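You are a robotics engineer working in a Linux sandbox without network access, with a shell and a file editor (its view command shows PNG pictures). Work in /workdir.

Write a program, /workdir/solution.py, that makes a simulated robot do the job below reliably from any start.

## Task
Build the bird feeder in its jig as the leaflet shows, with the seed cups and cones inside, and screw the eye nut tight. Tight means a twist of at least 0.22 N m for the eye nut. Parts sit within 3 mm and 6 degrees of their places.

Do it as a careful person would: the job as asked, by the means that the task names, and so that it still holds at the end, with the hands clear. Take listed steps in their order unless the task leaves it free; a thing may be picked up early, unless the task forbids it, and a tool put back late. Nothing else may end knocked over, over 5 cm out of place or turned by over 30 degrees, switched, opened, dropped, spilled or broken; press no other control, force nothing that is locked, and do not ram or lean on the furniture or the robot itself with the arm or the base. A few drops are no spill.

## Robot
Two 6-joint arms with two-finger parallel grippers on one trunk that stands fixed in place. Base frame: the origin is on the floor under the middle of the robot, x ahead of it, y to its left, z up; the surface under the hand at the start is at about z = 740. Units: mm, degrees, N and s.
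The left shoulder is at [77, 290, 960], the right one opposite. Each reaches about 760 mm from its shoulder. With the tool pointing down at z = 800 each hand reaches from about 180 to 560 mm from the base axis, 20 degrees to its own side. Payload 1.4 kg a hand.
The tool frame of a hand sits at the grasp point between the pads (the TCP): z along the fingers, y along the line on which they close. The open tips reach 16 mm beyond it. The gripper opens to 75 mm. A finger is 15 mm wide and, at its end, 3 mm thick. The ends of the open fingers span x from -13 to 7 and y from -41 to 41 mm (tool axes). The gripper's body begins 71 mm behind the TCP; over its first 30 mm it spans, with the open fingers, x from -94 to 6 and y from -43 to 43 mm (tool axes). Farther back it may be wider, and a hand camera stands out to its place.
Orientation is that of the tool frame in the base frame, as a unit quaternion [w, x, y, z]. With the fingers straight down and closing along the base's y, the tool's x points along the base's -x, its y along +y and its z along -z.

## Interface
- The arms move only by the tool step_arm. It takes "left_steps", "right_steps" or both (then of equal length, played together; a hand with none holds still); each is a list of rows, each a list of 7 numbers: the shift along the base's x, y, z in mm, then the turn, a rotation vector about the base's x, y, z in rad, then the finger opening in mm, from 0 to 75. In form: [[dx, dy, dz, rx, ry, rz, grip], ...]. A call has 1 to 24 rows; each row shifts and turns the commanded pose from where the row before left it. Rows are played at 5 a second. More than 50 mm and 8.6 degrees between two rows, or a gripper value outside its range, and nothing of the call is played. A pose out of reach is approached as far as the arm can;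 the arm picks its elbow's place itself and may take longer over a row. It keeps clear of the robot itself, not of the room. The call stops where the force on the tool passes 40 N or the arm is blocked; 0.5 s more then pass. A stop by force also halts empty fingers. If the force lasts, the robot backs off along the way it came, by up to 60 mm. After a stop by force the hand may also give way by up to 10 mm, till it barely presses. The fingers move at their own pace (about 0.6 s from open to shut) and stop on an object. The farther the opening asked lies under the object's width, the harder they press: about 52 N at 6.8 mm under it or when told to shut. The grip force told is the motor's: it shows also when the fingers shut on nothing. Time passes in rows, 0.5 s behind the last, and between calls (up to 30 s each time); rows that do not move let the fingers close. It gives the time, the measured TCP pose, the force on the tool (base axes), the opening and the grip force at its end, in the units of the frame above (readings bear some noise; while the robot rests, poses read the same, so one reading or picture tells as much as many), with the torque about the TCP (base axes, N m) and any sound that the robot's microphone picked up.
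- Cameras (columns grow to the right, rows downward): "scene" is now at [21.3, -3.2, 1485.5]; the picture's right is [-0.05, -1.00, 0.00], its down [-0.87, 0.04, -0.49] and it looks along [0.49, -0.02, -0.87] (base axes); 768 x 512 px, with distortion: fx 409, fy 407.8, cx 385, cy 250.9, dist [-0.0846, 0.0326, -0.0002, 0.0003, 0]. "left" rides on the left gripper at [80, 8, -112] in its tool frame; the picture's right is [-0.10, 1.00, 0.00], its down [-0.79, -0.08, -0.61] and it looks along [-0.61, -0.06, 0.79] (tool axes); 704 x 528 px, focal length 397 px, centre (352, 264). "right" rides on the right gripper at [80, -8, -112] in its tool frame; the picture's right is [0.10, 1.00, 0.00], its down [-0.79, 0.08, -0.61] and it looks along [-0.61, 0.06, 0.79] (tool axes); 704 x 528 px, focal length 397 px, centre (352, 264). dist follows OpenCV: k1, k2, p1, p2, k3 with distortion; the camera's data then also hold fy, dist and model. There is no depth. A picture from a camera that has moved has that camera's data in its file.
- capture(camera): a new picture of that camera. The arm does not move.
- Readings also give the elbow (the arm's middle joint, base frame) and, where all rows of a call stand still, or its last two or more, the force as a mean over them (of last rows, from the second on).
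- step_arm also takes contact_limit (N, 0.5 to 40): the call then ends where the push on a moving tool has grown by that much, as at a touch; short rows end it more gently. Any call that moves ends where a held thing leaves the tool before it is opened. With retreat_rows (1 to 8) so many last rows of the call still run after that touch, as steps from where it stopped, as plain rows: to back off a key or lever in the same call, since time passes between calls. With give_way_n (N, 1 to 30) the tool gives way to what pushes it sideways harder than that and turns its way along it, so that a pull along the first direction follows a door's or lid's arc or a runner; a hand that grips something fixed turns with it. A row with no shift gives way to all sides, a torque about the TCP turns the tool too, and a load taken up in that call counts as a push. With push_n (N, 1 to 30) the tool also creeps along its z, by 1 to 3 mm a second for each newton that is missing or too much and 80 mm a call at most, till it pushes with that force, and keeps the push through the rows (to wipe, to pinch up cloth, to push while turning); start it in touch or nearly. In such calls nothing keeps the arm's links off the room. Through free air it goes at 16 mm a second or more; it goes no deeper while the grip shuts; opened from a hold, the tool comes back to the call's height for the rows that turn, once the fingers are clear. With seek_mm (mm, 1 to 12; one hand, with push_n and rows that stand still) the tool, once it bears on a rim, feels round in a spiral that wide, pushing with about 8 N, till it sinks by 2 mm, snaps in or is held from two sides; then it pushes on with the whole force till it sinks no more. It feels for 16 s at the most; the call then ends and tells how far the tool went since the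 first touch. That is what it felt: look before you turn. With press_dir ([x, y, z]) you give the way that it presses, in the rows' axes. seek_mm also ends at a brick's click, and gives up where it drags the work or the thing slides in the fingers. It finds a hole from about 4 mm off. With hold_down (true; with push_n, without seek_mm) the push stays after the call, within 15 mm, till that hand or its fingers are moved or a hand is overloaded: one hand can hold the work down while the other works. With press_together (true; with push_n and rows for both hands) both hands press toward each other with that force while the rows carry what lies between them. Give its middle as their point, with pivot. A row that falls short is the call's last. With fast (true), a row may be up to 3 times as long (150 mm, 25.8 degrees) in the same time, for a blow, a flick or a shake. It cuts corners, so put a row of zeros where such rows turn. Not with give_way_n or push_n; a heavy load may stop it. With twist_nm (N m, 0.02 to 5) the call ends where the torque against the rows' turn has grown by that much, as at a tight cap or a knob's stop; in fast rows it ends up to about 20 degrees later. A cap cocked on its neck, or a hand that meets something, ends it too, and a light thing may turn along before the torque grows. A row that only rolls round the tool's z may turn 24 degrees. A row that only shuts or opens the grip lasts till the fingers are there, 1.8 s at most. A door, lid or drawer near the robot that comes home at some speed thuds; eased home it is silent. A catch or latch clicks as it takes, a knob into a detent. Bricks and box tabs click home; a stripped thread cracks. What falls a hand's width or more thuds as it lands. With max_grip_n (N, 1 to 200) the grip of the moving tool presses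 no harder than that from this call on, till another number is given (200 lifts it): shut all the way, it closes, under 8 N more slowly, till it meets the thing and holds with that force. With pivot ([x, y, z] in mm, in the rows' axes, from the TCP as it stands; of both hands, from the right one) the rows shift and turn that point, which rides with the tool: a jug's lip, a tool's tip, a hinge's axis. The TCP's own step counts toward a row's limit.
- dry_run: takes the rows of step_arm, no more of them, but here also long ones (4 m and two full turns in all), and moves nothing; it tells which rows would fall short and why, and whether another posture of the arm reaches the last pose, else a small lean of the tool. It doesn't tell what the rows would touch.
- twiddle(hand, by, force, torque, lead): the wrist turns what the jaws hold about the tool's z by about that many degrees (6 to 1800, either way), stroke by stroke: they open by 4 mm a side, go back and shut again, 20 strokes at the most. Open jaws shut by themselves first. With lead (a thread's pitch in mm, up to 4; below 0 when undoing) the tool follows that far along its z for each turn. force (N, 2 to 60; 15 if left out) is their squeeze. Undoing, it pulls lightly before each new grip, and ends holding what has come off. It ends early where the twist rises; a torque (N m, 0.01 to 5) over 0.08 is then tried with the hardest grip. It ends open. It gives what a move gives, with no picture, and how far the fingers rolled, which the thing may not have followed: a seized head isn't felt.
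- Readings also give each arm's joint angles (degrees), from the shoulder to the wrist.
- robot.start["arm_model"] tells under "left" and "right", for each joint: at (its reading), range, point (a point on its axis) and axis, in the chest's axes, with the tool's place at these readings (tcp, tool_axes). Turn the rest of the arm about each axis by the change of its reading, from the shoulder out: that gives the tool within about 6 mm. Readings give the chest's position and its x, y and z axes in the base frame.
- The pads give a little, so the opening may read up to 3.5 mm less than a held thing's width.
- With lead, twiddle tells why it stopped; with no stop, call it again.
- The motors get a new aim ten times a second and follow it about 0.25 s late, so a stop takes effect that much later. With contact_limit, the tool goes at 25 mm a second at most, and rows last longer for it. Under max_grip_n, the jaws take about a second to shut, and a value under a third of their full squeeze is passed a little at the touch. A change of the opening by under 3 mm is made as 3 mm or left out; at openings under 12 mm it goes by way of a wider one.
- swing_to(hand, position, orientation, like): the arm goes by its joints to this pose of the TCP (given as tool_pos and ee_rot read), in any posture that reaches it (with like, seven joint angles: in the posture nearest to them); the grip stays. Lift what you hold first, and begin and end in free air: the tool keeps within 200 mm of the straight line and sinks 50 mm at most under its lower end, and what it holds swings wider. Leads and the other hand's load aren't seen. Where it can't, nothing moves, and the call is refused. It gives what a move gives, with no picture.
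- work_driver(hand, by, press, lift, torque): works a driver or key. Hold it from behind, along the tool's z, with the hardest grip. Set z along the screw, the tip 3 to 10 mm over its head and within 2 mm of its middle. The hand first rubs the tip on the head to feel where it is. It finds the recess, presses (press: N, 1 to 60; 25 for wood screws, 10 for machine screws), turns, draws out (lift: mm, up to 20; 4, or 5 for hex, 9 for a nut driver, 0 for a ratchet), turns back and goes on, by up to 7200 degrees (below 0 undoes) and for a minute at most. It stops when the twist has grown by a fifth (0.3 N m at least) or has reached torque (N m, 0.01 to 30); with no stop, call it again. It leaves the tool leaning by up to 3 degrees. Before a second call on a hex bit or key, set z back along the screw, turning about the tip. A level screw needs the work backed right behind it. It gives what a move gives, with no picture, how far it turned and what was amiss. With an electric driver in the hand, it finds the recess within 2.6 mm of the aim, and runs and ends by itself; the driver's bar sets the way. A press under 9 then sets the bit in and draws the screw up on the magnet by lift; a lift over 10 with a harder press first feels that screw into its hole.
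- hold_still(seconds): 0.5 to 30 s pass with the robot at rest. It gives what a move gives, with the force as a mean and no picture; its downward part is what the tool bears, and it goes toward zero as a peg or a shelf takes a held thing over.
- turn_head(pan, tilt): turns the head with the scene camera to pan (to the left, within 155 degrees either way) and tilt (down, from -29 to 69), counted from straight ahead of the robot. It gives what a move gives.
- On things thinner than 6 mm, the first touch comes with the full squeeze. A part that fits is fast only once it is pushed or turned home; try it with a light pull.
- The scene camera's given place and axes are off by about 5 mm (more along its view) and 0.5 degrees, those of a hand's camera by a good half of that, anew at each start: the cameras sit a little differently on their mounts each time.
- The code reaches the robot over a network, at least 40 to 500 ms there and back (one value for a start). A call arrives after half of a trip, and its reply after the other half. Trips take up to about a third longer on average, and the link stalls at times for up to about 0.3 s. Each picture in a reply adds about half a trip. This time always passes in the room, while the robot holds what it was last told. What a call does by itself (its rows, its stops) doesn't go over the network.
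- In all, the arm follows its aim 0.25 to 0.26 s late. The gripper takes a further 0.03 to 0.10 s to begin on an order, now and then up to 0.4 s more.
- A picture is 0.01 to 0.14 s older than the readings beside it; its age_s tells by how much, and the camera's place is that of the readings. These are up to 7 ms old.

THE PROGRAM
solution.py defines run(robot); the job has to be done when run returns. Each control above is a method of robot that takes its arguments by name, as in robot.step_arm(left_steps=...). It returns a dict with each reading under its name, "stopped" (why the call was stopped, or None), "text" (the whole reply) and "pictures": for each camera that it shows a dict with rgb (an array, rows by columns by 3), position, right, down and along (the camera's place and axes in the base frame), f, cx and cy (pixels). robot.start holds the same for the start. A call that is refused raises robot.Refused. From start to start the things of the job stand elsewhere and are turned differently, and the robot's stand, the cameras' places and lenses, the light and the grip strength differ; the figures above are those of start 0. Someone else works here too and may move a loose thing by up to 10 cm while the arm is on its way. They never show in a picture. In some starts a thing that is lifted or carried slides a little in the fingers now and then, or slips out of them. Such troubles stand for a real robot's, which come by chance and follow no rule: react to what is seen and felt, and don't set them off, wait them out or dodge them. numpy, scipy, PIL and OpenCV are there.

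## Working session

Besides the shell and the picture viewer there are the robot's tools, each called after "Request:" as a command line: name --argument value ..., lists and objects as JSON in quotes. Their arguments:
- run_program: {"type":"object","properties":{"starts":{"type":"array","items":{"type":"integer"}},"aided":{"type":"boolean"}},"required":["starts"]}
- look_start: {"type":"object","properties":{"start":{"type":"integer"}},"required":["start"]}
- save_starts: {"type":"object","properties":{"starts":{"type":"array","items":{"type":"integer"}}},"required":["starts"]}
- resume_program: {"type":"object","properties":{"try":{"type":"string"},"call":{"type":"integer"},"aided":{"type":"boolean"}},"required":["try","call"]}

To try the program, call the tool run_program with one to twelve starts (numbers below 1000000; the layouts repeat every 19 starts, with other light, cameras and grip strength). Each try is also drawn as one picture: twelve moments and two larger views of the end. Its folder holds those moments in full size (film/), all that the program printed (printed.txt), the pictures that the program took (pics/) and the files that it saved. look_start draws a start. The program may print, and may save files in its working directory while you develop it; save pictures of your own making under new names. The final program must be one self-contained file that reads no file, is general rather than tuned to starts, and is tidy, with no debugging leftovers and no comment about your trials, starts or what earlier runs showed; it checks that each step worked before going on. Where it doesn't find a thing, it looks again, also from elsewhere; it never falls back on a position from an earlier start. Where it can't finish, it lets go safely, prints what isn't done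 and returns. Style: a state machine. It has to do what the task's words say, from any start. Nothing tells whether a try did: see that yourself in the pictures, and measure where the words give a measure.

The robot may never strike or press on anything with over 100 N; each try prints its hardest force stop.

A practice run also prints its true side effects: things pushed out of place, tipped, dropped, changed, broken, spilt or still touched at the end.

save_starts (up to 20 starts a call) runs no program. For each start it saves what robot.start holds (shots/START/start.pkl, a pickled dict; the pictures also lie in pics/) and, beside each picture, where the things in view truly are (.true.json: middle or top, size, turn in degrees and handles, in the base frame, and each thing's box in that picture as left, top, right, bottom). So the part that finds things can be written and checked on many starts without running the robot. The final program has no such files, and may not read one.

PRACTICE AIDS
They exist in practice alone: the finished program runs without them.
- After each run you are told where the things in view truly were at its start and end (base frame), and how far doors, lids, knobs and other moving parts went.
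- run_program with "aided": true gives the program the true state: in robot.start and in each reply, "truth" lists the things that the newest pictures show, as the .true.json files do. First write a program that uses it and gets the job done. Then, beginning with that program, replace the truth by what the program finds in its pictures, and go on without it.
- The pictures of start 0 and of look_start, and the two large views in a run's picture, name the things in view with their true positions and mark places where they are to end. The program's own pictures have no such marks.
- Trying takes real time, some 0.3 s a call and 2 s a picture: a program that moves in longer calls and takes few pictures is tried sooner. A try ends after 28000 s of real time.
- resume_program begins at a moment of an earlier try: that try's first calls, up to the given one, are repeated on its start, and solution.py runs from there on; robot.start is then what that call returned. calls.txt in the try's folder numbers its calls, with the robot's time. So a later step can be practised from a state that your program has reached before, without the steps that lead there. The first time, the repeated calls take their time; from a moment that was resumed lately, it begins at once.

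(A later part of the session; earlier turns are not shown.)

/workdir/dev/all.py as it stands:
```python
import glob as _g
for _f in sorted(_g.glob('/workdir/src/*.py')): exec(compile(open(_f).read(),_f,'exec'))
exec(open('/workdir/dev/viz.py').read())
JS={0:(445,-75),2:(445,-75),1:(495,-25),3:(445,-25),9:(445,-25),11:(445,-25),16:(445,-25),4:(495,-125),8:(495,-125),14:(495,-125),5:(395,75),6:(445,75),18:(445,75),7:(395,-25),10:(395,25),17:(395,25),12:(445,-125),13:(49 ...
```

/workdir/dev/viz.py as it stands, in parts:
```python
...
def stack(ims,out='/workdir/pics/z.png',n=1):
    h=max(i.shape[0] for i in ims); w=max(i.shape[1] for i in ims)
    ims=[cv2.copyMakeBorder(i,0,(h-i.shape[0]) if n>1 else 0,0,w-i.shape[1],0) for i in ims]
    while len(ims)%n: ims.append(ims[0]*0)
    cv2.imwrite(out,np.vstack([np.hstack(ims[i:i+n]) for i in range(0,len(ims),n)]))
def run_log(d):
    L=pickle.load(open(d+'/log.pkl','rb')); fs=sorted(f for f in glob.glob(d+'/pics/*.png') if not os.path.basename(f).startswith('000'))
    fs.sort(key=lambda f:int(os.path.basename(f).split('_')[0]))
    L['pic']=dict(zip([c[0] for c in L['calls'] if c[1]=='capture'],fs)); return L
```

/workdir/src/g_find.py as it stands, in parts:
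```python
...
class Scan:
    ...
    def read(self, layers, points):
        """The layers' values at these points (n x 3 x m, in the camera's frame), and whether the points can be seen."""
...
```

```bash
cd /workdir && cat src/g_world.py src/h_plan.py src/i_hands.py
```

```text
# ---------------------------------------------------------------- what is known of the table

@dataclass(eq=False)
class Part(Body):
    """A part of the kit, with how deep it sits in its rack, its seat once it is in, and the arm that holds it."""
    kind: Kind = None
    travel: float = 0.0
    seat: Seat = None
    holder: Arm = None
    in_hand: np.ndarray = None
    play: np.ndarray = None


def turned_cov(pose, cov):
    axes = np.kron(np.eye(2), pose[:3, :3])
    return axes @ cov @ axes.T


class World:
    """The jig, the parts and the robot's surroundings, kept up to date by looking."""

    def __init__(self, robot, drive):
        self.robot, self.drive = robot, drive
        self.stand = Body(ROBOT_STAND, np.eye(4), traced=False)
        self.kit, self.fixtures, self.solids, self.parts = None, [], [self.stand], []

    def set_kit(self, kit):
        self.kit = kit
        self.fixtures = [Body(BASE, kit), Body(JIG_AND_RACKS, kit)]
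        self.solids = [Body(MAT, kit), self.stand, Body(TABLE, kit, traced=False), Body(LEAFLET, kit, traced=False)]
        self.parts = [Part(kind.shape, kit @ pose, spread(0.5, 0.3), kind=kind, travel=travel) for kind, pose, travel in RACKED]

    def capture(self, camera):
        return View(self.robot.capture(camera=camera)["pictures"][camera])

    def refresh(self):
        """Brings up to date what goes with the arms."""
        self.stand.pose = shift(*np.mean([arm.state[12:15] for arm in self.drive.arms], axis=0))
        for part in self.parts:
            if part.holder:
                part.pose = part.holder.pose @ part.in_hand

    def bodies(self):
        """All that shows in a picture or hides something in it."""
        self.refresh()
        grippers = [Body(gripper(round(arm.width), False), arm.pose, traced=False) for arm in self.drive.arms]
        return self.fixtures + self.solids[:2] + self.parts + grippers

    def room(self, arm=None, without=(), coming=()):
        """What the arm must keep clear of; with no arm named, all but the arms."""
        self.refresh()
        bodies = self.fixtures + [part for part in self.parts if part not in without and part.holder in (None, arm and self.drive.other(arm))]
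        if arm is None:
            return Room(bodies, self.solids)
        other = self.drive.other(arm)
        return Room(bodies, self.solids, [points for pose in (other.pose, *coming) for points in arm_skin(other, pose, other.width)])

    def find_kit(self, view):
        """Finds the jig and its racks in the scene camera's picture; returns whether it did."""
        height = TABLE_HEIGHT - TABLE_TOP
        self.set_kit(shift(450, 0, height))
        trace = Trace(view, self.fixtures + self.solids[:1] + self.parts, pitch=8)
        points = apply(inverse(self.kit), trace.points[::len(trace.points) // 300 + 1])
        bins = trace.bins()[::len(trace.points) // 300 + 1]
        places = np.array(list(itertools.product(range(280, 640, 7), range(-260, 260, 7), [height])), np.float32)
        guesses = []
        for yaw in range(-15, 16, 3):
            scores = view.edge_scores(places[:, None] + apply(turn(Z, yaw), points).astype(np.float32), bins, 2)
            guesses.append((scores.max(), shift(*places[scores.argmax()]) @ turn(Z, yaw)))
        self.set_kit(max(guesses, key=lambda guess: guess[0])[1])
        view.cov = spread(8, 1.5)
        bodies = self.fixtures + self.solids[:1] + self.parts
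        support, _ = self.locate(view, bodies).support()
        kit = view.told @ inverse(view.pose) @ self.kit
        sight = kit[:3, 3] - view.told[:3, 3]
        kit = shift(*view.told[:3, 3] + sight * (height - view.told[2, 3]) / sight[2]) @ turn(Z, np.degrees(np.arctan2(kit[1, 0], kit[0, 0])))
        view.pose = kit @ inverse(self.kit) @ view.pose
        self.set_kit(kit)
        return support > 0.2

    @staticmethod
    def locate(view, bodies, traced=None):
        """Moves the view till the picture fits the bodies."""
        priors, trace = {view: view.pose}, Trace(view, bodies, traced)
        view.pose = nudged(view.pose, -search([trace], bodies, view.pose[:3, 3], view.cov))
        adjust([Trace(view, bodies, traced)], [view], priors=priors)
        trace = Trace(view, bodies, traced)
        adjust([trace], [view], (1.4, 1, 0.8), priors=priors)
        return trace

    def calibrate_mount(self, arm):
        """Finds how the hand's camera sits, from its view of the fingers at several openings."""
        views = []
        for opening in (75, 40, 14):
            self.drive.set_grip(arm, opening)
            views.append((self.capture(arm.hand), arm.width))
        self.drive.set_grip(arm, 75)
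        arm.mount = fit_mount(views, nominal_mount(arm.hand))

    def look(self, arms, *focus):
        """Takes a picture with each of these hands' cameras, and corrects from them the arms and the parts in focus.

        Returns for each part how well the pictures bear it out.
        """
        bodies, views, priors, ties = self.bodies(), {}, {}, []
        landmarks = [body for body in bodies if body.traced and body not in focus and not getattr(body, "holder", None)]
        for arm in arms:
            view = views[arm] = self.capture(arm.hand)
            view.pose, view.cov, _ = arm.camera()
            priors[view] = view.pose
            trace = Trace(view, bodies, landmarks)
            if len(trace.owner) > 60:
                view.pose = nudged(view.pose, -search([trace], landmarks, view.pose[:3, 3], 1.5 * view.cov, 600))
                adjust([Trace(view, bodies, landmarks)], [view], (2, 1.4, 1), priors=priors)
        for part in focus:
            if part.holder:
                view, relative = views[part.holder], inverse(part.holder.mount) @ part.in_hand
                part.pose, part.cov, doubt = view.pose @ relative, None, turned_cov(part.holder.pose, part.play)
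                ties.append((view, part, relative, doubt))
            else:
                priors[part] = part.pose
                doubt = part.cov + (0 if len(trace.owner) > 60 else lever(part.pose[:3, 3] - view.pose[:3, 3]) @ view.cov @ lever(part.pose[:3, 3] - view.pose[:3, 3]).T)
            traces = [Trace(view, bodies, [part], 2) for view in views.values()]
            part.pose = nudged(part.pose, search(traces, [part], part.pose[:3, 3], doubt))
        for widths in ((2, 1.4, 1), (1.2, 1, 0.8, 0.8)):
            traces = [Trace(view, bodies, traced, pitch) for view in views.values() for traced, pitch in ((landmarks, 4), (focus, 2))]
            covs = adjust(traces, [*views.values(), *focus], widths, ties, priors)
        for arm, view in views.items():
            arm.learn(view.pose, covs[view])
        supports = []
        for part in focus:
            shares, counts = np.array([trace.support([part]) for trace in traces]).T
            supports.append(shares @ counts / max(counts.sum(), 20))
            part.cov = covs[part] + spread(0.3, 0.2)
            if part.holder:
                part.in_hand = part.holder.mount @ inverse(views[part.holder].pose) @ part.pose
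        self.last = views, traces
        return supports


def finger_edges(opening):
    """Points on those edges of the fingers that the hand's own camera sees."""
    z, back, front, inner, outer = np.array(FINGER).T
    lines = [(a, b, int(1.2 * (a[2] - b[2])) + 1) for x, y in ((front, outer), (back, inner))
             for a, b in itertools.pairwise(np.c_[x, y + opening / 2, z])]
    lines.append((*[np.array([front[0], opening / 2 + y, z[0]]) for y in (0.7, 2.0)], 9))
    place = np.vstack([np.linspace(a, b, count, endpoint=False) for a, b, count in lines])
    tangent = np.vstack([np.tile(unit(b - a), (count, 1)) for a, b, count in lines])
    return *[np.vstack([points, points * (1, -1, 1)]) for points in (place, tangent)], np.zeros(2 * len(place), int)


def fit_mount(views, mount):
    """The camera's pose in the tool frame that fits these pairs of view and opening."""
    tool, traces, fits = Body(None, np.eye(4), spread(2.8, 0.07)), [], []
    for view, opening in views:
        view.pose = mount
        traces.append(Trace(view, [tool], edges=finger_edges(opening)))
    for start in [search(traces, [tool], np.zeros(3), 1.5 * tool.cov) for _ in range(4)]:
        tool.pose = nudged(np.eye(4), start)
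        for widths in ((3, 2, 1.4, 1), (1.4, 1, 1, 0.8, 0.8)):
            adjust(traces, [tool], widths, priors={tool: np.eye(4)})
        fits.append((sum(trace.support()[0] for trace in traces), tool.pose))
    return inverse(max(fits, key=lambda fit: fit[0])[1]) @ mount


# ---------------------------------------------------------------- planning

FREE = 14.0
CELL = 16.0
SPHERE = unit(RNG.standard_normal((120, 3)))


class Room:
    """All that a hand must keep clear of: small things as points, large ones as solids."""

    def __init__(self, bodies, solids, extra=()):
        self.solids = [(solid.shape, inverse(solid.pose)) for solid in solids]
        self.points = np.vstack([apply(body.pose, body.shape.skin) for body in bodies] + list(extra))
        index = (self.points / CELL).round().astype(int)
        _, first, self.cell_of = np.unique(index @ (1, 1 << 10, 1 << 20), return_index=True, return_inverse=True)
        self.cells = index[first] * CELL
        self.tree = cKDTree(self.cells)

    def clear_of(self, shape, pose):
        """How far the shape at this pose is from everything, up to FREE."""
        back, reach = inverse(pose), FREE + 0.87 * CELL
        near = np.linalg.norm(self.cells - apply(pose, shape.centre), axis=1) < shape.radius + reach
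        near[near] = shape.distance(apply(back, self.cells[near])) < reach
        nearest = shape.distance(apply(back, self.points[near[self.cell_of]])).min(initial=FREE) if near.any() else FREE
        own = apply(pose, shape.wire)
        return min([nearest] + [solid.distance(apply(place, own)).min() for solid, place in self.solids])

    def clearance(self, arm, pose, opening, load=None):
        """The room left round an arm with its tool at this pose; load is (shape, pose in the tool)."""
        q = arm.joints(pose)
        if slack(q) < 0:
            return -np.inf
        nearest = self.clear_of(gripper(round(opening)), pose)
        if load is not None and nearest > 0:
            nearest = min(nearest, self.clear_of(load[0], pose @ load[1]))
        if nearest > 0:
            centres = ball_centres(arm.hand, q + arm.offsets)
            room = np.min([self.tree.query(centres)[0] - CELL / 2]
                          + [solid.distance(apply(place, centres)) for solid, place in self.solids], axis=0)
            nearest = min(nearest, (room - BALL_RADII)[2:].min())
        return nearest

    def way_out(self, arm, pose, directions, opening, load=None, need=0.5):
        """The first straight way from the pose into free room: its end and the least clearance on it."""
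        start = self.clearance(arm, pose, opening, load)
        for direction in directions if start >= need else ():
            least = start
            for distance in (6, 13, 21, 30, 40, 52, 66, 82, 100, 120):
                end = moved(pose, unit(direction) * distance)
                clear = self.clearance(arm, end, opening, load)
                least = min(least, clear)
                if clear < max(need, min(start - 1, 3)):
                    break
                if clear >= FREE and distance > 20:
                    return end, least
        return None


@dataclass
class Hold:
    """A way to hold a part at one place, with the straight ways to it for the empty and the loaded hand."""
    arm: object
    grasp: np.ndarray
    width: float
    part: np.ndarray
    opening: float
    empty_out: np.ndarray
    loaded_out: np.ndarray
    cost: float

    @property
    def pose(self):
        return self.part @ self.grasp


class Spot:
    """A place where a part is taken or put. The part leaves it against the way, and is free after the travel."""

    def __init__(self, room, kind, poses, way, travel, gaps, stops=(0,)):
        self.room, self.kind, self.way, self.travel, self.gaps = room, kind, way, travel, gaps
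        self.poses = np.array([moved(pose, -way * stop) for stop in stops for pose in poses])
        self.stops = np.repeat(stops, len(poses))
        self.bounds, self.holds = {}, {}

    def bound(self, arm):
        """For each grasp and pose, the least that its hold can cost."""
        if arm not in self.bounds:
            tools = self.poses[None] @ self.kind.grasps[0][:, None]
            lifted = tools.copy()
            lifted[..., :3, 3] += np.outer(self.stops - self.travel - 15, self.way)
            room = np.minimum(slack(arm.joints(tools)), slack(arm.joints(lifted)))
            lean = np.degrees(np.arccos(-tools[..., 2, 2].clip(-1, 1)))
            cost = 3 * np.exp(-room / 8) + (lean / 45) ** 2 + (self.stops > 0) * 2 + 0.05 * self.stops
            self.bounds[arm] = np.where((room >= 0) & (lean < 110), cost, np.inf)
        return self.bounds[arm]

    def check(self, arm, index):
        """Works out the cheapest hold of this grasp that is still in doubt."""
        bounds = self.bound(arm)[index]
        choice = bounds.argmin()
        hold = self.try_hold(arm, self.kind.grasps[0][index], self.kind.grasps[1][index], choice)
        if hold is not None:
            hold.cost += bounds[choice]
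            if (arm, index) not in self.holds or hold.cost < self.holds[arm, index].cost:
                self.holds[arm, index] = hold
        bounds[choice] = np.inf

    def least(self, arm, index):
        """The least cost for this grasp, and its hold if that is settled."""
        bound, hold = self.bound(arm)[index].min(), self.holds.get((arm, index))
        return (hold.cost, hold) if hold is not None and hold.cost <= bound + 0.5 else (bound, None)

    def try_hold(self, arm, grasp, width, choice):
        part, room = self.poses[choice], self.room
        pose, travel = part @ grasp, self.travel - self.stops[choice] + 4
        if room.clearance(arm, pose, width + 2 * self.gaps[-1]) < 0.5:
            return None
        least = min(room.clearance(arm, moved(pose, -self.way * step), width)
                    for step in np.linspace(0, travel, int(travel / 12) + 2))
        back, home = -pose[:3, 2], unit((arm_base(arm.hand) - pose[:3, 3]) * (1, 1, 0))
        loaded = least >= 0.5 and room.way_out(
            arm, moved(pose, -self.way * travel), (Z - self.way, Z, Z + home, Z + back, back, *(Z + 2 * s * X for s in SIGNS)),
            width, (self.kind.shape, inverse(grasp)), 0.2)
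        if not loaded:
            return None
        beside = RoomWith(room, self.kind.shape, part)
        for rank, gap_ in enumerate(self.gaps):
            opening = min(width + 2 * gap_, 75)
            empty = beside.way_out(arm, pose, (back, back + Z, Z, -self.way), opening)
            if empty:
                tight = min(least, room.clearance(arm, pose, opening))
                return Hold(arm, grasp, width, part, opening, empty[0], loaded[0], 0.7 * rank + 3 * np.exp(-tight / 2.5))
        return None


class RoomWith(Room):
    """A room with one more part in it."""

    def __init__(self, room, shape, pose):
        self.__dict__.update(room.__dict__)
        self.part = apply(pose, shape.skin)

    def clear_of(self, shape, pose):
        return min(super().clear_of(shape, pose), shape.distance(apply(inverse(pose), self.part)).min())


def best_transfer(arms, source, target, limit=20.0):
    """The cheapest pair of holds that takes a part from one spot to another in one hand, or None."""
    own = source.kind.grasps[2]
    queue = [(cost, k, index) for k, arm in enumerate(arms)
             for index, cost in enumerate(own + source.bound(arm).min(1) + target.bound(arm).min(1)) if cost < limit]
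    queue += [(own[index], arms.index(arm), index) for arm, index in {**source.holds, **target.holds} if arm in arms]
    heapq.heapify(queue)
    while queue:
        _, k, index = heapq.heappop(queue)
        (first, taken), (second, put) = source.least(arms[k], index), target.least(arms[k], index)
        cost = own[index] + first + second
        if cost >= limit:
            continue
        if not queue or cost <= queue[0][0] + 0.2:
            if taken and put:
                return cost, taken, put
            (source if put else target).check(arms[k], index)
        heapq.heappush(queue, (cost, k, index))
    return None


def arm_skin(arm, pose, opening):
    """Points that stand a little out from the arm with its tool at this pose."""
    centres = ball_centres(arm.hand, arm.joints(pose) + arm.offsets)
    balls = centres[:, None] + SPHERE * (BALL_RADII[:, None, None] + 15)
    hand = apply(pose, gripper(round(opening)).skin)
    return [balls.reshape(-1, 3), hand, (hand[::12, None] + 15 * SPHERE[:12]).reshape(-1, 3)]


def passable(room, arm, start, end, opening, load):
    """Whether the arm keeps clear on the straight line between two postures."""
    count = int((abs(end - start) @ (9, 9, 7, 5, 4, 2.5)) / 22) + 2
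    shares = np.linspace(0, 1, count)
    ends = [min(room.clearance(arm, arm.pose_at(q), opening, load) - 2, FREE - 4) for q in (start, end)]
    need = np.minimum(np.minimum(ends[0] + 3 * np.arange(count), ends[1] + 3 * np.arange(count)[::-1]), FREE - 4)
    order = np.argsort((np.arange(count) * 0.618 + 0.5) % 1)
    return all(room.clearance(arm, arm.pose_at(start + shares[k] * (end - start)), opening, load) >= need[k] for k in order)


def route(room, arm, goal, opening, load=None):
    """Postures that lead the arm from where it is to the goal posture without touching anything, or None."""
    nodes = [arm.q, goal]

    def raised(q, height):
        pose = arm.pose_at(q)
        home = unit((arm_base(arm.hand) - pose[:3, 3]) * (1, 1, 0))
        return [arm.joints(moved(pose, height * (Z + share * home))) for share in (0, 0.8)] + [q - (0, height / 8, 0, 0, 0, 0)]

    known = {}
    for heights, strays in (((), 0), ((40, 90, 160), 6), ((25, 220), 30)):
        fresh = [q for end in nodes[:2] for height in heights for q in raised(end, height)]
        fresh += [nodes[0] + RNG.random(6) * (goal - nodes[0]) + RNG.normal((0, -18, -10, 0, 0, 0), (10, 12, 15, 15, 12, 25))
                  for _ in range(strays)]
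        nodes += [q for q in fresh if room.clearance(arm, arm.pose_at(q), opening, load) >= FREE]
        table = np.array(nodes)
        lengths = np.linalg.norm((table[:, None] - table) * (1, 1, 1, 0.6, 0.6, 0.5), axis=2) + 6
        for _ in range(120):
            for pair, good in known.items():
                lengths[pair] = lengths[pair[::-1]] = lengths[pair] if good else np.inf
            before = dijkstra(lengths, indices=1, return_predecessors=True)[1]
            if before[0] < 0:
                break
            path = [0]
            while path[-1] != 1:
                path.append(before[path[-1]])
            for pair in zip(path, path[1:]):
                if pair not in known:
                    known[pair] = passable(room, arm, nodes[pair[0]], nodes[pair[1]], opening, load)
                if not known[pair]:
                    break
            else:
                return [nodes[k] for k in path[1:]]
    return None


def viewpoints(arm, target, distances=(230, 280), rises=(15, 30, 45, 60, 80)):
    """Tool poses within reach from which the hand's camera sees the target above the fingers."""
    place = arm.mount[:3, 3]
    aim = frame(place, rotation(np.radians(-19) * Y))
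    poses = np.array([shift(*target) @ turn(Z, azimuth) for azimuth in range(0, 360, 20)])[:, None] @ np.array(
        [turn(Y, 90 + rise) @ turn(Z, roll) @ shift(z=-distance) @ inverse(aim)
         for rise in rises for roll in range(-135, 181, 45) for distance in distances])
    return poses[slack(arm.joints(poses)) > 4]


# ---------------------------------------------------------------- the hands' moves

class Trouble(Exception):
    """A move could not be made, or did not end as it should."""


def aim_metric(tool, point, sizes, axes=np.eye(3)):
    """Weighs a twist of the tool by what it does at the point; sizes are the mm and degrees that may pass, along the axes."""
    weights = 1 / np.r_[sizes[:3], np.radians(sizes[3:])]
    return (weights[:, None] * np.kron(np.eye(2), axes.T)) @ lever(point - tool[:3, 3])


class Hands:
    """Moves that keep clear of what the world holds."""

    def __init__(self, drive, world):
        self.drive, self.world = drive, world

    def load(self, arm):
        return next(((part.shape, part.in_hand) for part in self.world.parts if part.holder is arm), None)

    def try_go(self, arm, pose):
        room, load, goal = self.world.room(arm), self.load(arm), arm.joints(pose)
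        if room.clearance(arm, pose, arm.width, load) < 2:
            return False
        postures = route(room, arm, goal, arm.width, load)
        if postures is not None and self.drive.sweep(arm, postures)["stopped"]:
            raise Trouble("the arm was stopped on its way")
        return postures is not None

    def park(self, arm):
        pose = frame((280, -450 * SIDE[arm.hand], 1010), np.diag([-1.0, 1.0, -1.0]))
        return gap(arm.pose, pose)[0] < 20 or self.try_go(arm, pose)

    def go(self, arm, pose, *coming):
        """Brings the tool to the pose; the other arm makes room for that and for the poses that are to come."""
        other = self.drive.other(arm)
        crowded = Room([], [], arm_skin(other, other.pose, other.width))
        if min(crowded.clearance(arm, goal, 75, self.load(arm)) for goal in (pose, *coming)) < FREE or not self.try_go(arm, pose):
            self.park(other)
            if not self.try_go(arm, pose):
                raise Trouble("no way was found for the arm")

    def watch(self, arm, points, side, ignore=(), coming=(), **span):
        """Puts the hand where its camera sees most of the points, best along the side; returns whether it is there."""
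        target = points.mean(0)
        poses = np.vstack([viewpoints(arm, target, **span), arm.pose[None]])
        cameras, q = poses @ arm.mount, arm.joints(poses)
        sight = target - cameras[:, :3, 3]
        bound = (1.5 * (1 - abs(unit(sight) @ side)) ** 2 + np.linalg.norm(sight, axis=1) / 200 + np.exp(-slack(q) / 8)
                 + np.linalg.norm(q - arm.q, axis=1) / 300 + RNG.random(len(q)) * 0.1)
        bound[-1] -= 0.4
        room = self.world.room(arm, coming=coming)
        hiders = [body for body in self.world.bodies()[:-2] if body not in ignore]
        other = self.drive.other(arm)
        hiders.append(Body(gripper(round(other.width)), coming[-1] if coming else other.pose))
        costs = np.full(len(poses), np.inf)
        for k in np.argsort(bound):
            if bound[k] > costs.min() or np.isfinite(costs).sum() > 60:
                break
            if room.clearance(arm, poses[k], arm.width) >= FREE:
                local = apply(inverse(cameras[k]), points)
                seen = in_sight(cameras[k, :3, 3], points, hiders + [Body(gripper(round(arm.width), False), poses[k])])
                seen &= (abs(local[:, :2]) < local[:, 2:] * (0.85, 0.63)).all(1)
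                costs[k] = bound[k] - 2 * np.log(seen.mean() + 1e-3)
        return any(k == len(poses) - 1 or self.try_go(arm, poses[k]) for k in np.argsort(costs)[:3] if costs[k] < 9)
```

```bash
cd /workdir && cat dev/x3.py dev/sv.py dev/t18.py dev/t19.py dev/viz.py dev/fake.py dev/p1.py dev/fitpar.py dev/t10.py; ls runs | tail -5; ls survey/19 survey/19/pics
```

```text
def survey_pose(target):
    x = 0.5 * target[0] + 110
    tilt = np.degrees(np.arctan2(target[0] - x + 95, 380)) - 20
    return shift(x, target[1], 980) @ turn(Y, 180 - tilt)
def main(robot):
    d=Drive(robot); w=World(robot,d); h=Hands(d,w)
    for a in d.arms: h.park(a)
    v=w.capture('scene'); print(w.find_kit(v),w.kit[:3,3]); LOG['scene']=(v.n,v.pose,w.kit)
    for a in d.arms:
        w.calibrate_mount(a); print(a.hand,'mount',twist_between(nominal_mount(a.hand),a.mount)*[1,1,1,57,57,57])
    for a in d.arms:
        s=-SIDE[a.hand]
        for x in (-110,100):
            if h.try_go(a,survey_pose(apply(w.kit,np.array([x,s*280,0])))): w.look([a])
        h.park(a)
exec(open('/workdir/dev/all.py').read())
def survey(n):
    """world and located views of a survey run"""
    L=run_log('survey/%d'%n); sn,pose,kit=L['scene']
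    class D: arms=[]
    w=World(None,D); w.set_kit(kit); views=[]
    v=View(load(L['pic'][sn])); v.pose=pose; v.name='scene'; v.hiders=[Body(ROBOT_STAND,np.eye(4))]; views.append(v)
    for k in L['looks']:
        (m,cam,p),=k['views']; v=View(load(L['pic'][m])); v.pose=p; v.name=cam
        v.hiders=[Body(ROBOT_STAND,np.eye(4))]+[Body(gripper(round(a[2]),False),a[1]) for a in k['arms'].values()]; views.append(v)
    return w,views
exec(open('/workdir/dev/sv.py').read())
def tint_of(w,v):
    p=apply(w.kit,np.array([[x,y,-29.5] for x in range(-180,140,20) for y in range(-400,400,20)]))
    ok=in_sight(v.pose[:3,3],p,w.fixtures+w.parts+v.hiders)&v.inside(v.project(p))
    return np.median(v.sample(tone_features(v),v.project(p[ok])),0)*np.float32((1,1,0))
def scans_of(w,vs):
    out=[]
    for v in vs:
        for b in v.hiders: b.traced=False
        s=Scan(v,tint_of(w,v)); s.explain(w.fixtures+w.solids[:1]+w.parts+v.hiders); out.append(s)
    return out
if __name__=='__main__':
  for n in eval(sys.argv[1]):
    w,vs=survey(n); t=time.time(); scans=scans_of(w,vs); fl=Floor(w.kit,w.fixtures+w.parts); print('==',n,round(time.time()-t,1))
    places=apply(w.kit,np.array([[x,y,0] for x in range(-230,165,5) for y in range(-620,620,5)]))
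    for kind in (BOARD,CONE,BEAM,CUP,NUT,BEAD):
        t=time.time(); g=guesses(scans,fl,kind,places)
        print('%-12s'%kind.name,' '.join('%.2f(%d,%d,%d|%d)'%(s,*(apply(p,kind.shape.centre)-w.kit[:3,3]*(1,1,0)+(*JS[n%19],0)),np.degrees(np.arccos(p[2,2].clip(-1,1)))) for s,p in g[:5]),round(time.time()-t,1))
__name__='x'; exec(open('/workdir/dev/t18.py').read())
ims=[]; OUT={}
for n in eval(sys.argv[1]):
    w,vs=survey(n); t=time.time(); scans=scans_of(w,vs); txt=''
    places=apply(w.kit,np.array([[x,y,0] for x in range(-230,165,5) for y in range(-620,620,5)])); found=[]
    for kind in (BOARD,CONE,CONE,BEAM,CUP,CUP,NUT,BEAD):
        fl=Floor(w.kit,w.fixtures+w.parts+[b for k,b in found])
        s,b=best_guess(scans,fl,kind,places); p=b.pose; found.append((kind,b))
        txt+=' %s %.1f(%d,%d,%d|%d)'%(kind.name[-4:],s,*(apply(p,kind.shape.centre)-w.kit[:3,3]*(1,1,0)+(*JS[n%19],0)),np.degrees(np.arccos(p[2,2].clip(-1,1))))
        c=apply(p,kind.shape.centre); best=max(scans,key=lambda sc:len(Trace(sc.view,sc.bodies+[b],[b],2).owner)); v=best.view
        px=v.project(c).astype(int); r=int(min(kind.shape.radius*1.15+4,110)*v.focal[0]/np.linalg.norm(c-v.pose[:3,3])); x0,y0=np.clip(px-r,0,v.size-2*r)
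        ims.append(cv2.resize(overlay(v,best.bodies+[b],max(170//(2*r),1)+(r>40),(x0,y0,x0+2*r,y0+2*r),[b],3),(170,170),interpolation=cv2.INTER_AREA))
        for sc in scans: sc.explain([b])
    print(n,txt,round(time.time()-t),flush=True); OUT[n]=[(k.name,inverse(w.kit)@b.pose) for k,b in found]
stack(ims,sys.argv[2],8); pickle.dump(OUT,open(sys.argv[2][:-4]+'.pkl','wb'))
import json,glob,pickle,time,os,sys
np.set_printoptions(precision=2, suppress=True, linewidth=200)
def load(f):
    c=json.load(open(f[:-4]+'.json')); c['rgb']=cv2.imread(f)[...,::-1]; return c
def overlay(view,bodies,s=2,crop=None,traced=None,pitch=2,label=None):
    tr=Trace(view,bodies,traced,pitch)
    x0,y0,x1,y1=crop or (0,0,*view.size)
    im=view.rgb[y0:y1,x0:x1,::-1]; im=(im/np.percentile(im,99.5)).clip(0,1)**.8*255
    im=cv2.resize(im.astype(np.uint8),None,fx=s,fy=s,interpolation=cv2.INTER_CUBIC)
    for p in tr.pixels:
        q=((p-(x0,y0)+.5)*s-.5).round().astype(int)
        if 0<=q[0]<im.shape[1] and 0<=q[1]<im.shape[0]: im[q[1],q[0]]=(255,255,0)
    if label: cv2.putText(im,label,(4,14),0,.5,(0,255,255),1)
    return im
def stack(ims,out='/workdir/pics/z.png',n=1):
    h=max(i.shape[0] for i in ims); w=max(i.shape[1] for i in ims)
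    ims=[cv2.copyMakeBorder(i,0,(h-i.shape[0]) if n>1 else 0,0,w-i.shape[1],0) for i in ims]
    while len(ims)%n: ims.append(ims[0]*0)
    cv2.imwrite(out,np.vstack([np.hstack(ims[i:i+n]) for i in range(0,len(ims),n)]))
def run_log(d):
    L=pickle.load(open(d+'/log.pkl','rb')); fs=sorted(f for f in glob.glob(d+'/pics/*.png') if not os.path.basename(f).startswith('000'))
    fs.sort(key=lambda f:int(os.path.basename(f).split('_')[0]))
    L['pic']=dict(zip([c[0] for c in L['calls'] if c[1]=='capture'],fs)); return L
class Fake:
    class Refused(Exception): pass
    def __init__(s,n):
        s.start=pickle.load(open('/workdir/shots/%d/start.pkl'%n,'rb')); s.T={h:read_pose(s.start,h) for h in HANDS}; s.w={h:75. for h in HANDS}; s.t=0; s.n=0; s.min_width={h:0 for h in HANDS}
    def reply(s):
        r={'stopped':None,'text':'','time_s':s.t}
        for h in HANDS:
            r[h+'_tool_pos']=s.T[h][:3,3].copy(); r[h+'_ee_rot']=np.roll(Rotation.from_matrix(s.T[h][:3,:3]).as_quat(),1); r[h+'_grip_width']=s.w[h]; r[h+'_wrist_force']=[0,0,0]; r[h+'_moment']=[0,0,0]
        return r
    def step_arm(s,left_steps=(),right_steps=(),**k):
        s.n+=1
        for h,rows in zip(HANDS,(left_steps,right_steps)):
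            assert len(rows)<=24
            for r in rows:
                r=np.array(r); assert np.linalg.norm(r[:3])<=50 and np.degrees(np.linalg.norm(r[3:6]))<=8.6,r
                s.T[h]=nudged(s.T[h],r[:6]); s.w[h]=max(r[6],s.min_width[h]); s.t+=.2
                if slack(joints_for(h,s.T[h]))<-1: print('   FAKE: out of reach',joints_for(h,s.T[h]))
        s.t+=.6
        return s.reply()
    def turn_head(s,**k): return s.reply()
def fake_world(n):
    r=Fake(n); d=Drive(r); w=World(r,d); w.set_kit(shift(*JS[n%19],778)); return r,d,w,Hands(d,w)
exec(open('/workdir/dev/all.py').read())
class A:
    def __init__(s,h): s.hand=h; s.offsets=np.zeros(6)
    def joints(s,p): return joints_for(s.hand,p)
arms=[A(h) for h in HANDS]
t=time.time()
for k in (PERCH,CUP,CONE,GABLE,RAIL,BEAM,SLAT,BOARD,BEAD,NUT): print(k.name,len(k.grasps[0]),len(k.shape.skin),round(time.time()-t,1))
def desc(h,K):
    p=h.pose; q=h.arm.joints(p); return f"{h.arm.hand[0]} z{p[:3,2].round(2)} sl{slack(q):.0f} c{h.cost:.1f} op{h.opening-h.width:.0f}"
for J in eval(sys.argv[1]):
    K=shift(*J,778); print('=====',J)
    fixed=[Body(BASE,K),Body(JIG_AND_RACKS,K)]; solids=[Body(MAT,K),Body(TABLE,K),Body(LEAFLET,K),Body(ROBOT_STAND,np.eye(4))]
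    parts=[(k,Body(k.shape,K@p),t) for k,p,t in RACKED]
    parts+=[(k,Body(k.shape,K@p),0) for k,p in((CUP,shift(-130,20,-30)),(CUP,shift(-130,400,-30)),(CONE,shift(-115,-100,-30)),(CONE,shift(-150,-200,-30)),(BEAM,shift(40,-358,-8)),(BOARD,shift(40,382,-22)),(BEAD,shift(-115,-260,-25)),(NUT,shift(-115,-350,-30)))]
    done=set()
    for step in LEAFLET_STEPS:
        for seat in step:
            t=time.time(); best=None
            for k,b,tr in parts:
                if k is seat.kind and b not in done:
                    room=Room(fixed+[o for _,o,_ in parts if o is not b],solids)
                    src=Spot(room,k,[b.pose@s for s in k.twins],-Z,tr,(9,6,4))
                    tgt=Spot(room,k,[K@seat.pose@s for s in (ROUND if k is NUT else k.twins)],seat.way,seat.travel,(4,2),sorted({0,seat.travel-seat.led}))
                    r=best_transfer(arms,src,tgt)
                    if r and (best is None or r[0]<best[0][0]): best=(r,b)
                    last=b
                    if r: break
            if best:
                (c,a,p),b=best; g=a.grasp
                print(f"{seat.kind.name:12s}{seat.pose[:3,3].round()} c{c:.1f} g{g[:3,3].round()} | {desc(a,K)} | {desc(p,K)} stop {np.linalg.norm(p.part[:3,3]-(K@seat.pose)[:3,3]):.0f}  {time.time()-t:.1f}s")
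            else:
                b=last; ok=[]
                for arm in arms:
                    r=best_transfer([arm],tgt,tgt); ok.append(r and desc(r[2],K)+str(r[2].grasp[:3,3].round()))
                print(f"{seat.kind.name:12s}{seat.pose[:3,3].round()} NONE {ok} {time.time()-t:.1f}s")
            b.pose=K@seat.pose; done.add(b)
for f in('src/a_head.py','src/b_shapes.py','src/f_vision.py','dev/model.py','dev/viz.py'): exec(open('/workdir/'+f).read())
def fitpar(build,par,names,views,poses_of,iters=(4,3,2,1.4,1,1),fixed_views=False,free_bodies=None):
    """views: list of View; poses_of(B,view)-> list of (shape name,pose)"""
    par=dict(par)
    for width in iters:
        S,B=build(par); D={}
        for n in names:
            p=dict(par); p[n]+=.03; S2,B2=build(p); d={}
            for k in S:
                if len(S[k].pieces)==len(S2[k].pieces) and all(np.array_equal(a.corners,b.corners) for u,v in zip(S[k].pieces,S2[k].pieces) for a,b in zip(u,v)): continue
                o=S[k].outline; o2=S2[k].outline
                dist,i=cKDTree(np.c_[o2[0],2*abs(o2[1])]).query(np.c_[o[0],2*abs(o[1])])
                dd=o2[0][i]-o[0]; dd-=o[1]*(dd*o[1]).sum(1)[:,None]; dd[np.linalg.norm(dd,axis=1)>.12]=0; d[k]=dd/.03
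            D[n]=(d,B2)
        trees={k:cKDTree(S[k].outline[0]) for k in S}
        H=np.eye(len(names))/3**2; g=np.zeros(len(names)); sup=[]
        for v in views:
            PB=poses_of(B,v); bodies=[Body(S[n],p) for n,p in PB]
            tr=Trace(v,bodies,pitch=3); v.cov=None
            if not fixed_views: adjust([tr],[v],(2,1.4,1,1))
            tr.measure(int(2.5*width)+1); off,w=tr.match(width); sup.append(tr.support()[0])
            A=np.zeros((len(off),len(names))); m=np.einsum('ni,nij->nj',tr.across,tr.motion)
            idx=np.zeros(len(off),int)
            for j,(n,p) in enumerate(PB):
                s=tr.owner==j
                if s.any(): idx[s]=trees[n].query(tr.place[s])[1]
            for c,n in enumerate(names):
                d,B2=D[n]; PB2=poses_of(B2,v)
                for j,(k,p) in enumerate(PB):
                    s=tr.owner==j
                    if k in d: A[s,c]+=((d[k][idx[s]]@p[:3,:3].T)*m[s]).sum(1)
                    if not np.array_equal(PB2[j][1],p): A[s,c]+=((apply(PB2[j][1],tr.place[s])-tr.points[s])/.03*m[s]).sum(1)
            if not fixed_views:
                C=np.einsum('ni,nij->nj',tr.across,tr.jacobian(v.pose[:3,3])); Cw=C.T*w
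                P=np.linalg.solve(Cw@C+1e-6*np.eye(6),Cw); A=A-C@(P@A); off=off-C@(P@off)
            H+=(A.T*w)@A; g+=(A.T*w)@off
        st=np.linalg.solve(H,g); sd=np.sqrt(np.diag(np.linalg.inv(H)))
        for n,s in zip(names,st): par[n]+=s
        print(width,np.mean(sup),abs(st).max(),flush=True)
    print(', '.join(f'{n}={par[n]:.2f}'+(f'(~{s:.1f})' if s>.25 else '') for n,s in zip(names,sd)))
    return par
for f in('src/a_head.py','src/b_shapes.py','src/c_arm.py','src/f_vision.py','dev/model.py','dev/viz.py'): exec(open('/workdir/'+f).read())
par,PO=pickle.load(open('dev/par5.pkl','rb')); print({k:round(v,2) for k,v in par.items()})
for s in range(19):
    T={}
    for c in('scene','left','right'):
        for t in json.load(open(f'shots/{s}/pics/000_{c}.true.json'))['things']:
            if t['name'] in('ridge beam','ridge board','seed cup','seeded cone'): T[t['name'],tuple(t['centre'])]=(t['yaw'],t['tilt'],t['foot_top_z'])
    print(s,[(k[0][-5:],k[1],*v) for k,v in sorted(T.items())])
013_start33
013_start34
013_start35
013_start36
013_start37
survey/19:
calls.txt
film
film.png
log.pkl
pics
printed.txt
solution.py

survey/19/pics:
000_left.json
000_left.png
000_right.json
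000_right.png
000_scene.json
000_scene.png
004_scene.json
004_scene.png
006_left.json
006_left.png
008_left.json
008_left.png
010_left.json
010_left.png
014_right.json
014_right.png
016_right.json
016_right.png
018_right.json
018_right.png
022_left.json
022_left.png
025_left.json
025_left.png
029_right.json
029_right.png
031_right.json
031_right.png
```

View /workdir/start0/pics/000_scene.png

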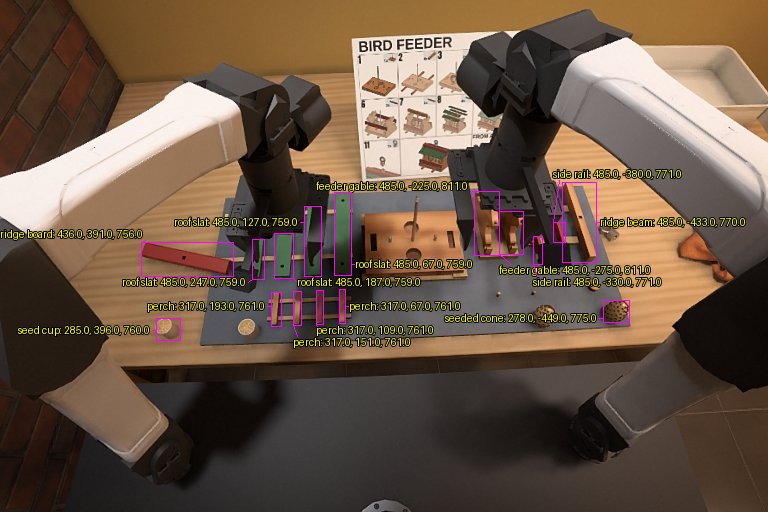

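```bash
cd /workdir && python3 - <<'E'
exec(open('dev/all.py').read())
L=run_log('survey/19'); ims=[cv2.imread(L['pic'][k['views'][0][0]]) for k in L['looks']]
stack(ims,'pics/z.png',2)
E
cat dev/model.py; cat shots/0/pics/000_scene.true.json | head -c 2500
```

```text
PAR=dict(bx=70,by=95,sy=78,sx=20.4,sw=6.3,cx=32,cr=15.6,cd=14,py=45,pz=16,pr=2.5,hy=45,hz=-10,hs=5.3,rod=147,rr=3,
 jx=78,jy=103,jz=-12,jl=25,jm=25,ox=40,oy=25,
 gpi=65.5,gni=58.5,gnb=11,gpt=24,gnt=24,w1=40,w1z=29,w2=34,w2z=41,w3=36,w3z=59,e=55.6,ez=74,et=84,rn=7.5,rz=105,rb=85,p1=49.5,p2=19,pl=9,gr=3,
 grx=76,gry=45,grz=16,sh=78,sr=3.5,bx0=55,bw=4,by0=122,by1=405,pbx=18,pbw=3,pby0=128,pby1=282,
 rn0=71,rn1=85,rnd=9,rbx=35,rbw=8,rby0=-375,rby1=-240,rch=8,rcw=8,mx0=-205,mx1=150,my0=-400,my1=410,
 pgx=-128,pg1=-180,pg2=-250,bn0=71,bn1=85,bnd=5,bh=3.5)
def build(p):
    g=type('P',(),p); S={}
    S['base']=Shape((box(both(g.bx),both(g.by),(-20,0)),
        *[box(both(g.sx),(s*g.sy-g.sw,s*g.sy+g.sw),(-18,0)) for s in both(1)],
        *[rod(g.cr,(-g.cd,0),shift(s*g.cx),32) for s in both(1)],
        *[box((s*g.bx,s*(g.bx-25)),(t*g.hy-g.hs,t*g.hy+g.hs),(g.hz-g.hs,g.hz+g.hs)) for s in both(1) for t in both(1)]),
        rod(g.rr,(0,g.rod)),*[rod(g.pr,(0,g.pz),shift(0,s*g.py)) for s in both(1)])
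    def slope(x): return g.et+(g.rz-g.et)*(g.e-x)/(g.e-g.rn)
    ang=np.degrees(np.arctan2(g.rz-g.et,g.e-g.rn)); top=slope(0)
    S['gable']=Shape((box(both(72),both(6),(0,g.gpt)),*[box((s*g.gni,s*g.gpi),both(6),(g.gnb,g.gpt)) for s in both(1)]),
        box(both(20),both(6),(-16,0)),
        slab([(s*x,z) for s in both(1) for x,z in((g.gni,g.gpt),(g.w1,g.w1z))],6),
        slab([(s*x,z) for s in both(1) for x,z in((g.w1,g.w1z),(g.w2,g.w2z))],6),
        slab([(s*x,z) for s in both(1) for x,z in((g.w2,g.w2z),(g.w3,g.w3z))],6),
        (slab([(s*x,z) for s in both(1) for x,z in((g.w3,g.w3z),(g.e,g.ez),(g.e,g.et),(g.rn,g.rz))],6),box(both(g.rn),both(6),(g.rb,g.rz))),
        *[rod(g.gr,(0,g.pl),shift(s*x,0,slope(x))@turn(Y,s*ang)) for s in both(1) for x in(g.p1,g.p2)])
    S['slat']=Shape((box(both(100),both(16),both(3.5)),*[rod(g.sr,both(3.5),shift(s*g.sh)) for s in both(1)]))
    S['perch']=Shape(box(both(33),both(5),both(5)))
    S['rail']=Shape((box(both(94),both(3),both(13)),*[box((s*g.rn0,s*g.rn1),both(3),(-13,g.rnd-13)) for s in both(1)]))
    S['beam']=Shape((box(both(94),both(7),both(12)),box(both(g.bh),both(g.bh),both(12)),*[box((s*g.bn0,s*g.bn1),both(7),(-12,g.bnd-12)) for s in both(1)]))
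    ox,oy=g.ox,g.oy-25
    S['jig']=Shape(box(both(g.jx),both(g.jy),(-30,-20)),
        *[(box((s*(g.jx-g.jl),s*g.jx),(t*(g.jy-g.jm),t*g.jy),(-20,g.jz)),box((s*(g.jx-g.jl),s*g.bx),(t*(g.jy-g.jm),t*g.by),(-20,g.jz))) for s in both(1) for t in both(1)],
        box((ox-g.grx,ox+g.grx),(oy-175-g.gry,oy-175+g.gry),(-30,-14)),
        *[box((ox+s*g.bx0-g.bw,ox+s*g.bx0+g.bw),(g.by0,g.by1),(-30,-22)) for s in both(1)],
        *[box((ox-168+s*g.pbx-g.pbw,ox-168+s*g.pbx+g.pbw),(g.pby0,g.pby1),(-30,-22)) for s in both(1)],
        *[box((ox+s*g.rbx-g.rbw,ox+s*g.rbx+g.rbw),(g.rby0,g.rby1),(-30,-20)) for s in both(1)],
        *[box((ox+s*g.rbx-g.rbw,ox+s*g.rbx+g.rbw),(oy+y+t*3.5,oy+y+t*g.rcw),(-20,-20+g.rch)) for s in both(1) for t in both(1) for y in(-255,-305)],
        *[rod(2.5,(-30,-16),shift(g.pgx,y)) for y in(g.pg1,g.pg2)])
    S['mat']=Shape(box((g.mx0,g.mx1),(g.my0,g.my1),(-38,-30)),spacing=4)
    B=[('base',np.eye(4)),('jig',np.eye(4)),('mat',np.eye(4))]
    B+=[('gable',shift(ox,oy+y,-14)) for y in(-150,-200)]+[('rail',shift(ox,oy+y,-7)) for y in(-255,-305)]
    B+=[('slat',shift(ox,oy+142+60*i,-18.5)) for i in range(4)]+[('perch',shift(ox-167.7,oy+142+42*i,-17)) for i in range(4)]
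    return S,B
FP=dict(zt=12,xt0=-3,xt1=6.5,t0=2.5,za=-3,xa0=-18,xa1=6.5,ta=5,zb=-20,xb0=-38,xb1=6.2,tb=12,zc=-36,xc0=-58,xc1=6,tc=24,td=30,zd=-50,gap=0,ia=0,ib=0,ic=0)
def buildf(p):
    g=type('P',(),p); S={}
    st=[(g.zt,g.xt0,g.xt1,0,g.t0),(g.za,g.xa0,g.xa1,g.ia,g.ta),(g.zb,g.xb0,g.xb1,g.ib,g.tb),(g.zc,g.xc0,g.xc1,g.ic,g.tc)]
    for s in(-1,1):
        S[s]=Shape(*[Convex([(x,s*(y+g.gap),z) for z,x0,x1,i,t in st[k:k+2] for x in(x0,x1) for y in(i,t)]) for k in range(3)],
          box((-91,g.xc1),(s*(g.ic+g.gap),s*g.td),(g.zd,g.zc)),spacing=1)
    return S,[]
{"time_s": 0.0, "things": [{"name": "feeder gable", "centre": [485.0, -225.0, 811.0], "size": [144.0, 12.0, 125.0], "yaw": 0.0, "tilt": 0, "foot_top_z": [748.0, 873.0], "box": [474, 191, 499, 255]}, {"name": "feeder gable", "centre": [485.0, -275.0, 811.0], "size": [144.0, 12.0, 125.0], "yaw": 0.0, "tilt": 0, "foot_top_z": [748.0, 873.0], "box": [499, 211, 523, 254]}, {"name": "side rail", "centre": [485.0, -330.0, 771.0], "size": [188.0, 6.0, 26.0], "yaw": 0.0, "tilt": 0, "foot_top_z": [758.0, 784.0], "box": [533, 236, 542, 264]}, {"name": "side rail", "centre": [485.0, -380.0, 771.0], "size": [188.0, 6.0, 26.0], "yaw": 0.0, "tilt": 0, "foot_top_z": [758.0, 784.0], "box": [553, 222, 565, 242]}, {"name": "ridge beam", "centre": [485.0, -433.0, 770.0], "size": [188.0, 14.0, 24.0], "yaw": 0.0, "tilt": 0, "foot_top_z": [758.0, 782.0], "box": [562, 182, 596, 262]}, {"name": "roof slat", "centre": [485.0, 67.0, 759.0], "size": [200.0, 32.0, 7.0], "yaw": 0.0, "tilt": 0, "foot_top_z": [756.0, 763.0], "box": [334, 192, 351, 275]}, {"name": "roof slat", "centre": [485.0, 127.0, 759.0], "size": [200.0, 32.0, 7.0], "yaw": 0.0, "tilt": 0, "foot_top_z": [756.0, 763.0], "box": [304, 206, 321, 276]}, {"name": "roof slat", "centre":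 [485.0, 187.0, 759.0], "size": [200.0, 32.0, 7.0], "yaw": 0.0, "tilt": 0, "foot_top_z": [756.0, 763.0], "box": [274, 233, 293, 278]}, {"name": "roof slat", "centre": [485.0, 247.0, 759.0], "size": [200.0, 32.0, 7.0], "yaw": 0.0, "tilt": 0, "foot_top_z": [756.0, 763.0], "box": [252, 239, 264, 279]}, {"name": "ridge board", "centre": [436.0, 391.0, 756.0], "size": [200.0, 30.0, 15.0], "yaw": 74.0, "tilt": 15, "foot_top_z": [740.0, 772.0], "box": [141, 242, 233, 276]}, {"name": "perch", "centre": [317.0, 67.0, 761.0], "size": [10.0, 66.0, 10.0], "yaw": -90.0, "tilt": 0, "foot_top_z": [756.0, 766.0], "box": [339, 289, 345, 323]}, {"name": "perch", "centre": [317.0, 109.0, 761.0], "size": [10.0, 66.0, 10.0], "yaw": -90.0, "tilt": 0, "foot_top_z": [756.0, 766.0], "box": [316, 290, 323, 324]}, {"name": "perch", "centre": [317.0, 151.0, 761.0], "size": [10.0, 66.0, 10.0], "yaw": -90.0, "tilt": 0, "foot_top_z": [756.0, 766.0], "box": [293, 291, 301, 325]}, {"name": "perch", "centre": [317.0, 193.0, 761.0], "size": [10.0, 66.0, 10.0], "yaw": -90.0, "tilt": 0, "foot_top_z": [756.0, 766.0], "box": [271, 292, 281, 326]}, {"name": "seed cup", "centre": [285.0, 396.0, 760.0], "size": [30.0, 30.0, 40.0], "yaw": -136.0, "tilt": 0, "foot_top_z": [740.0, 779.0],
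```

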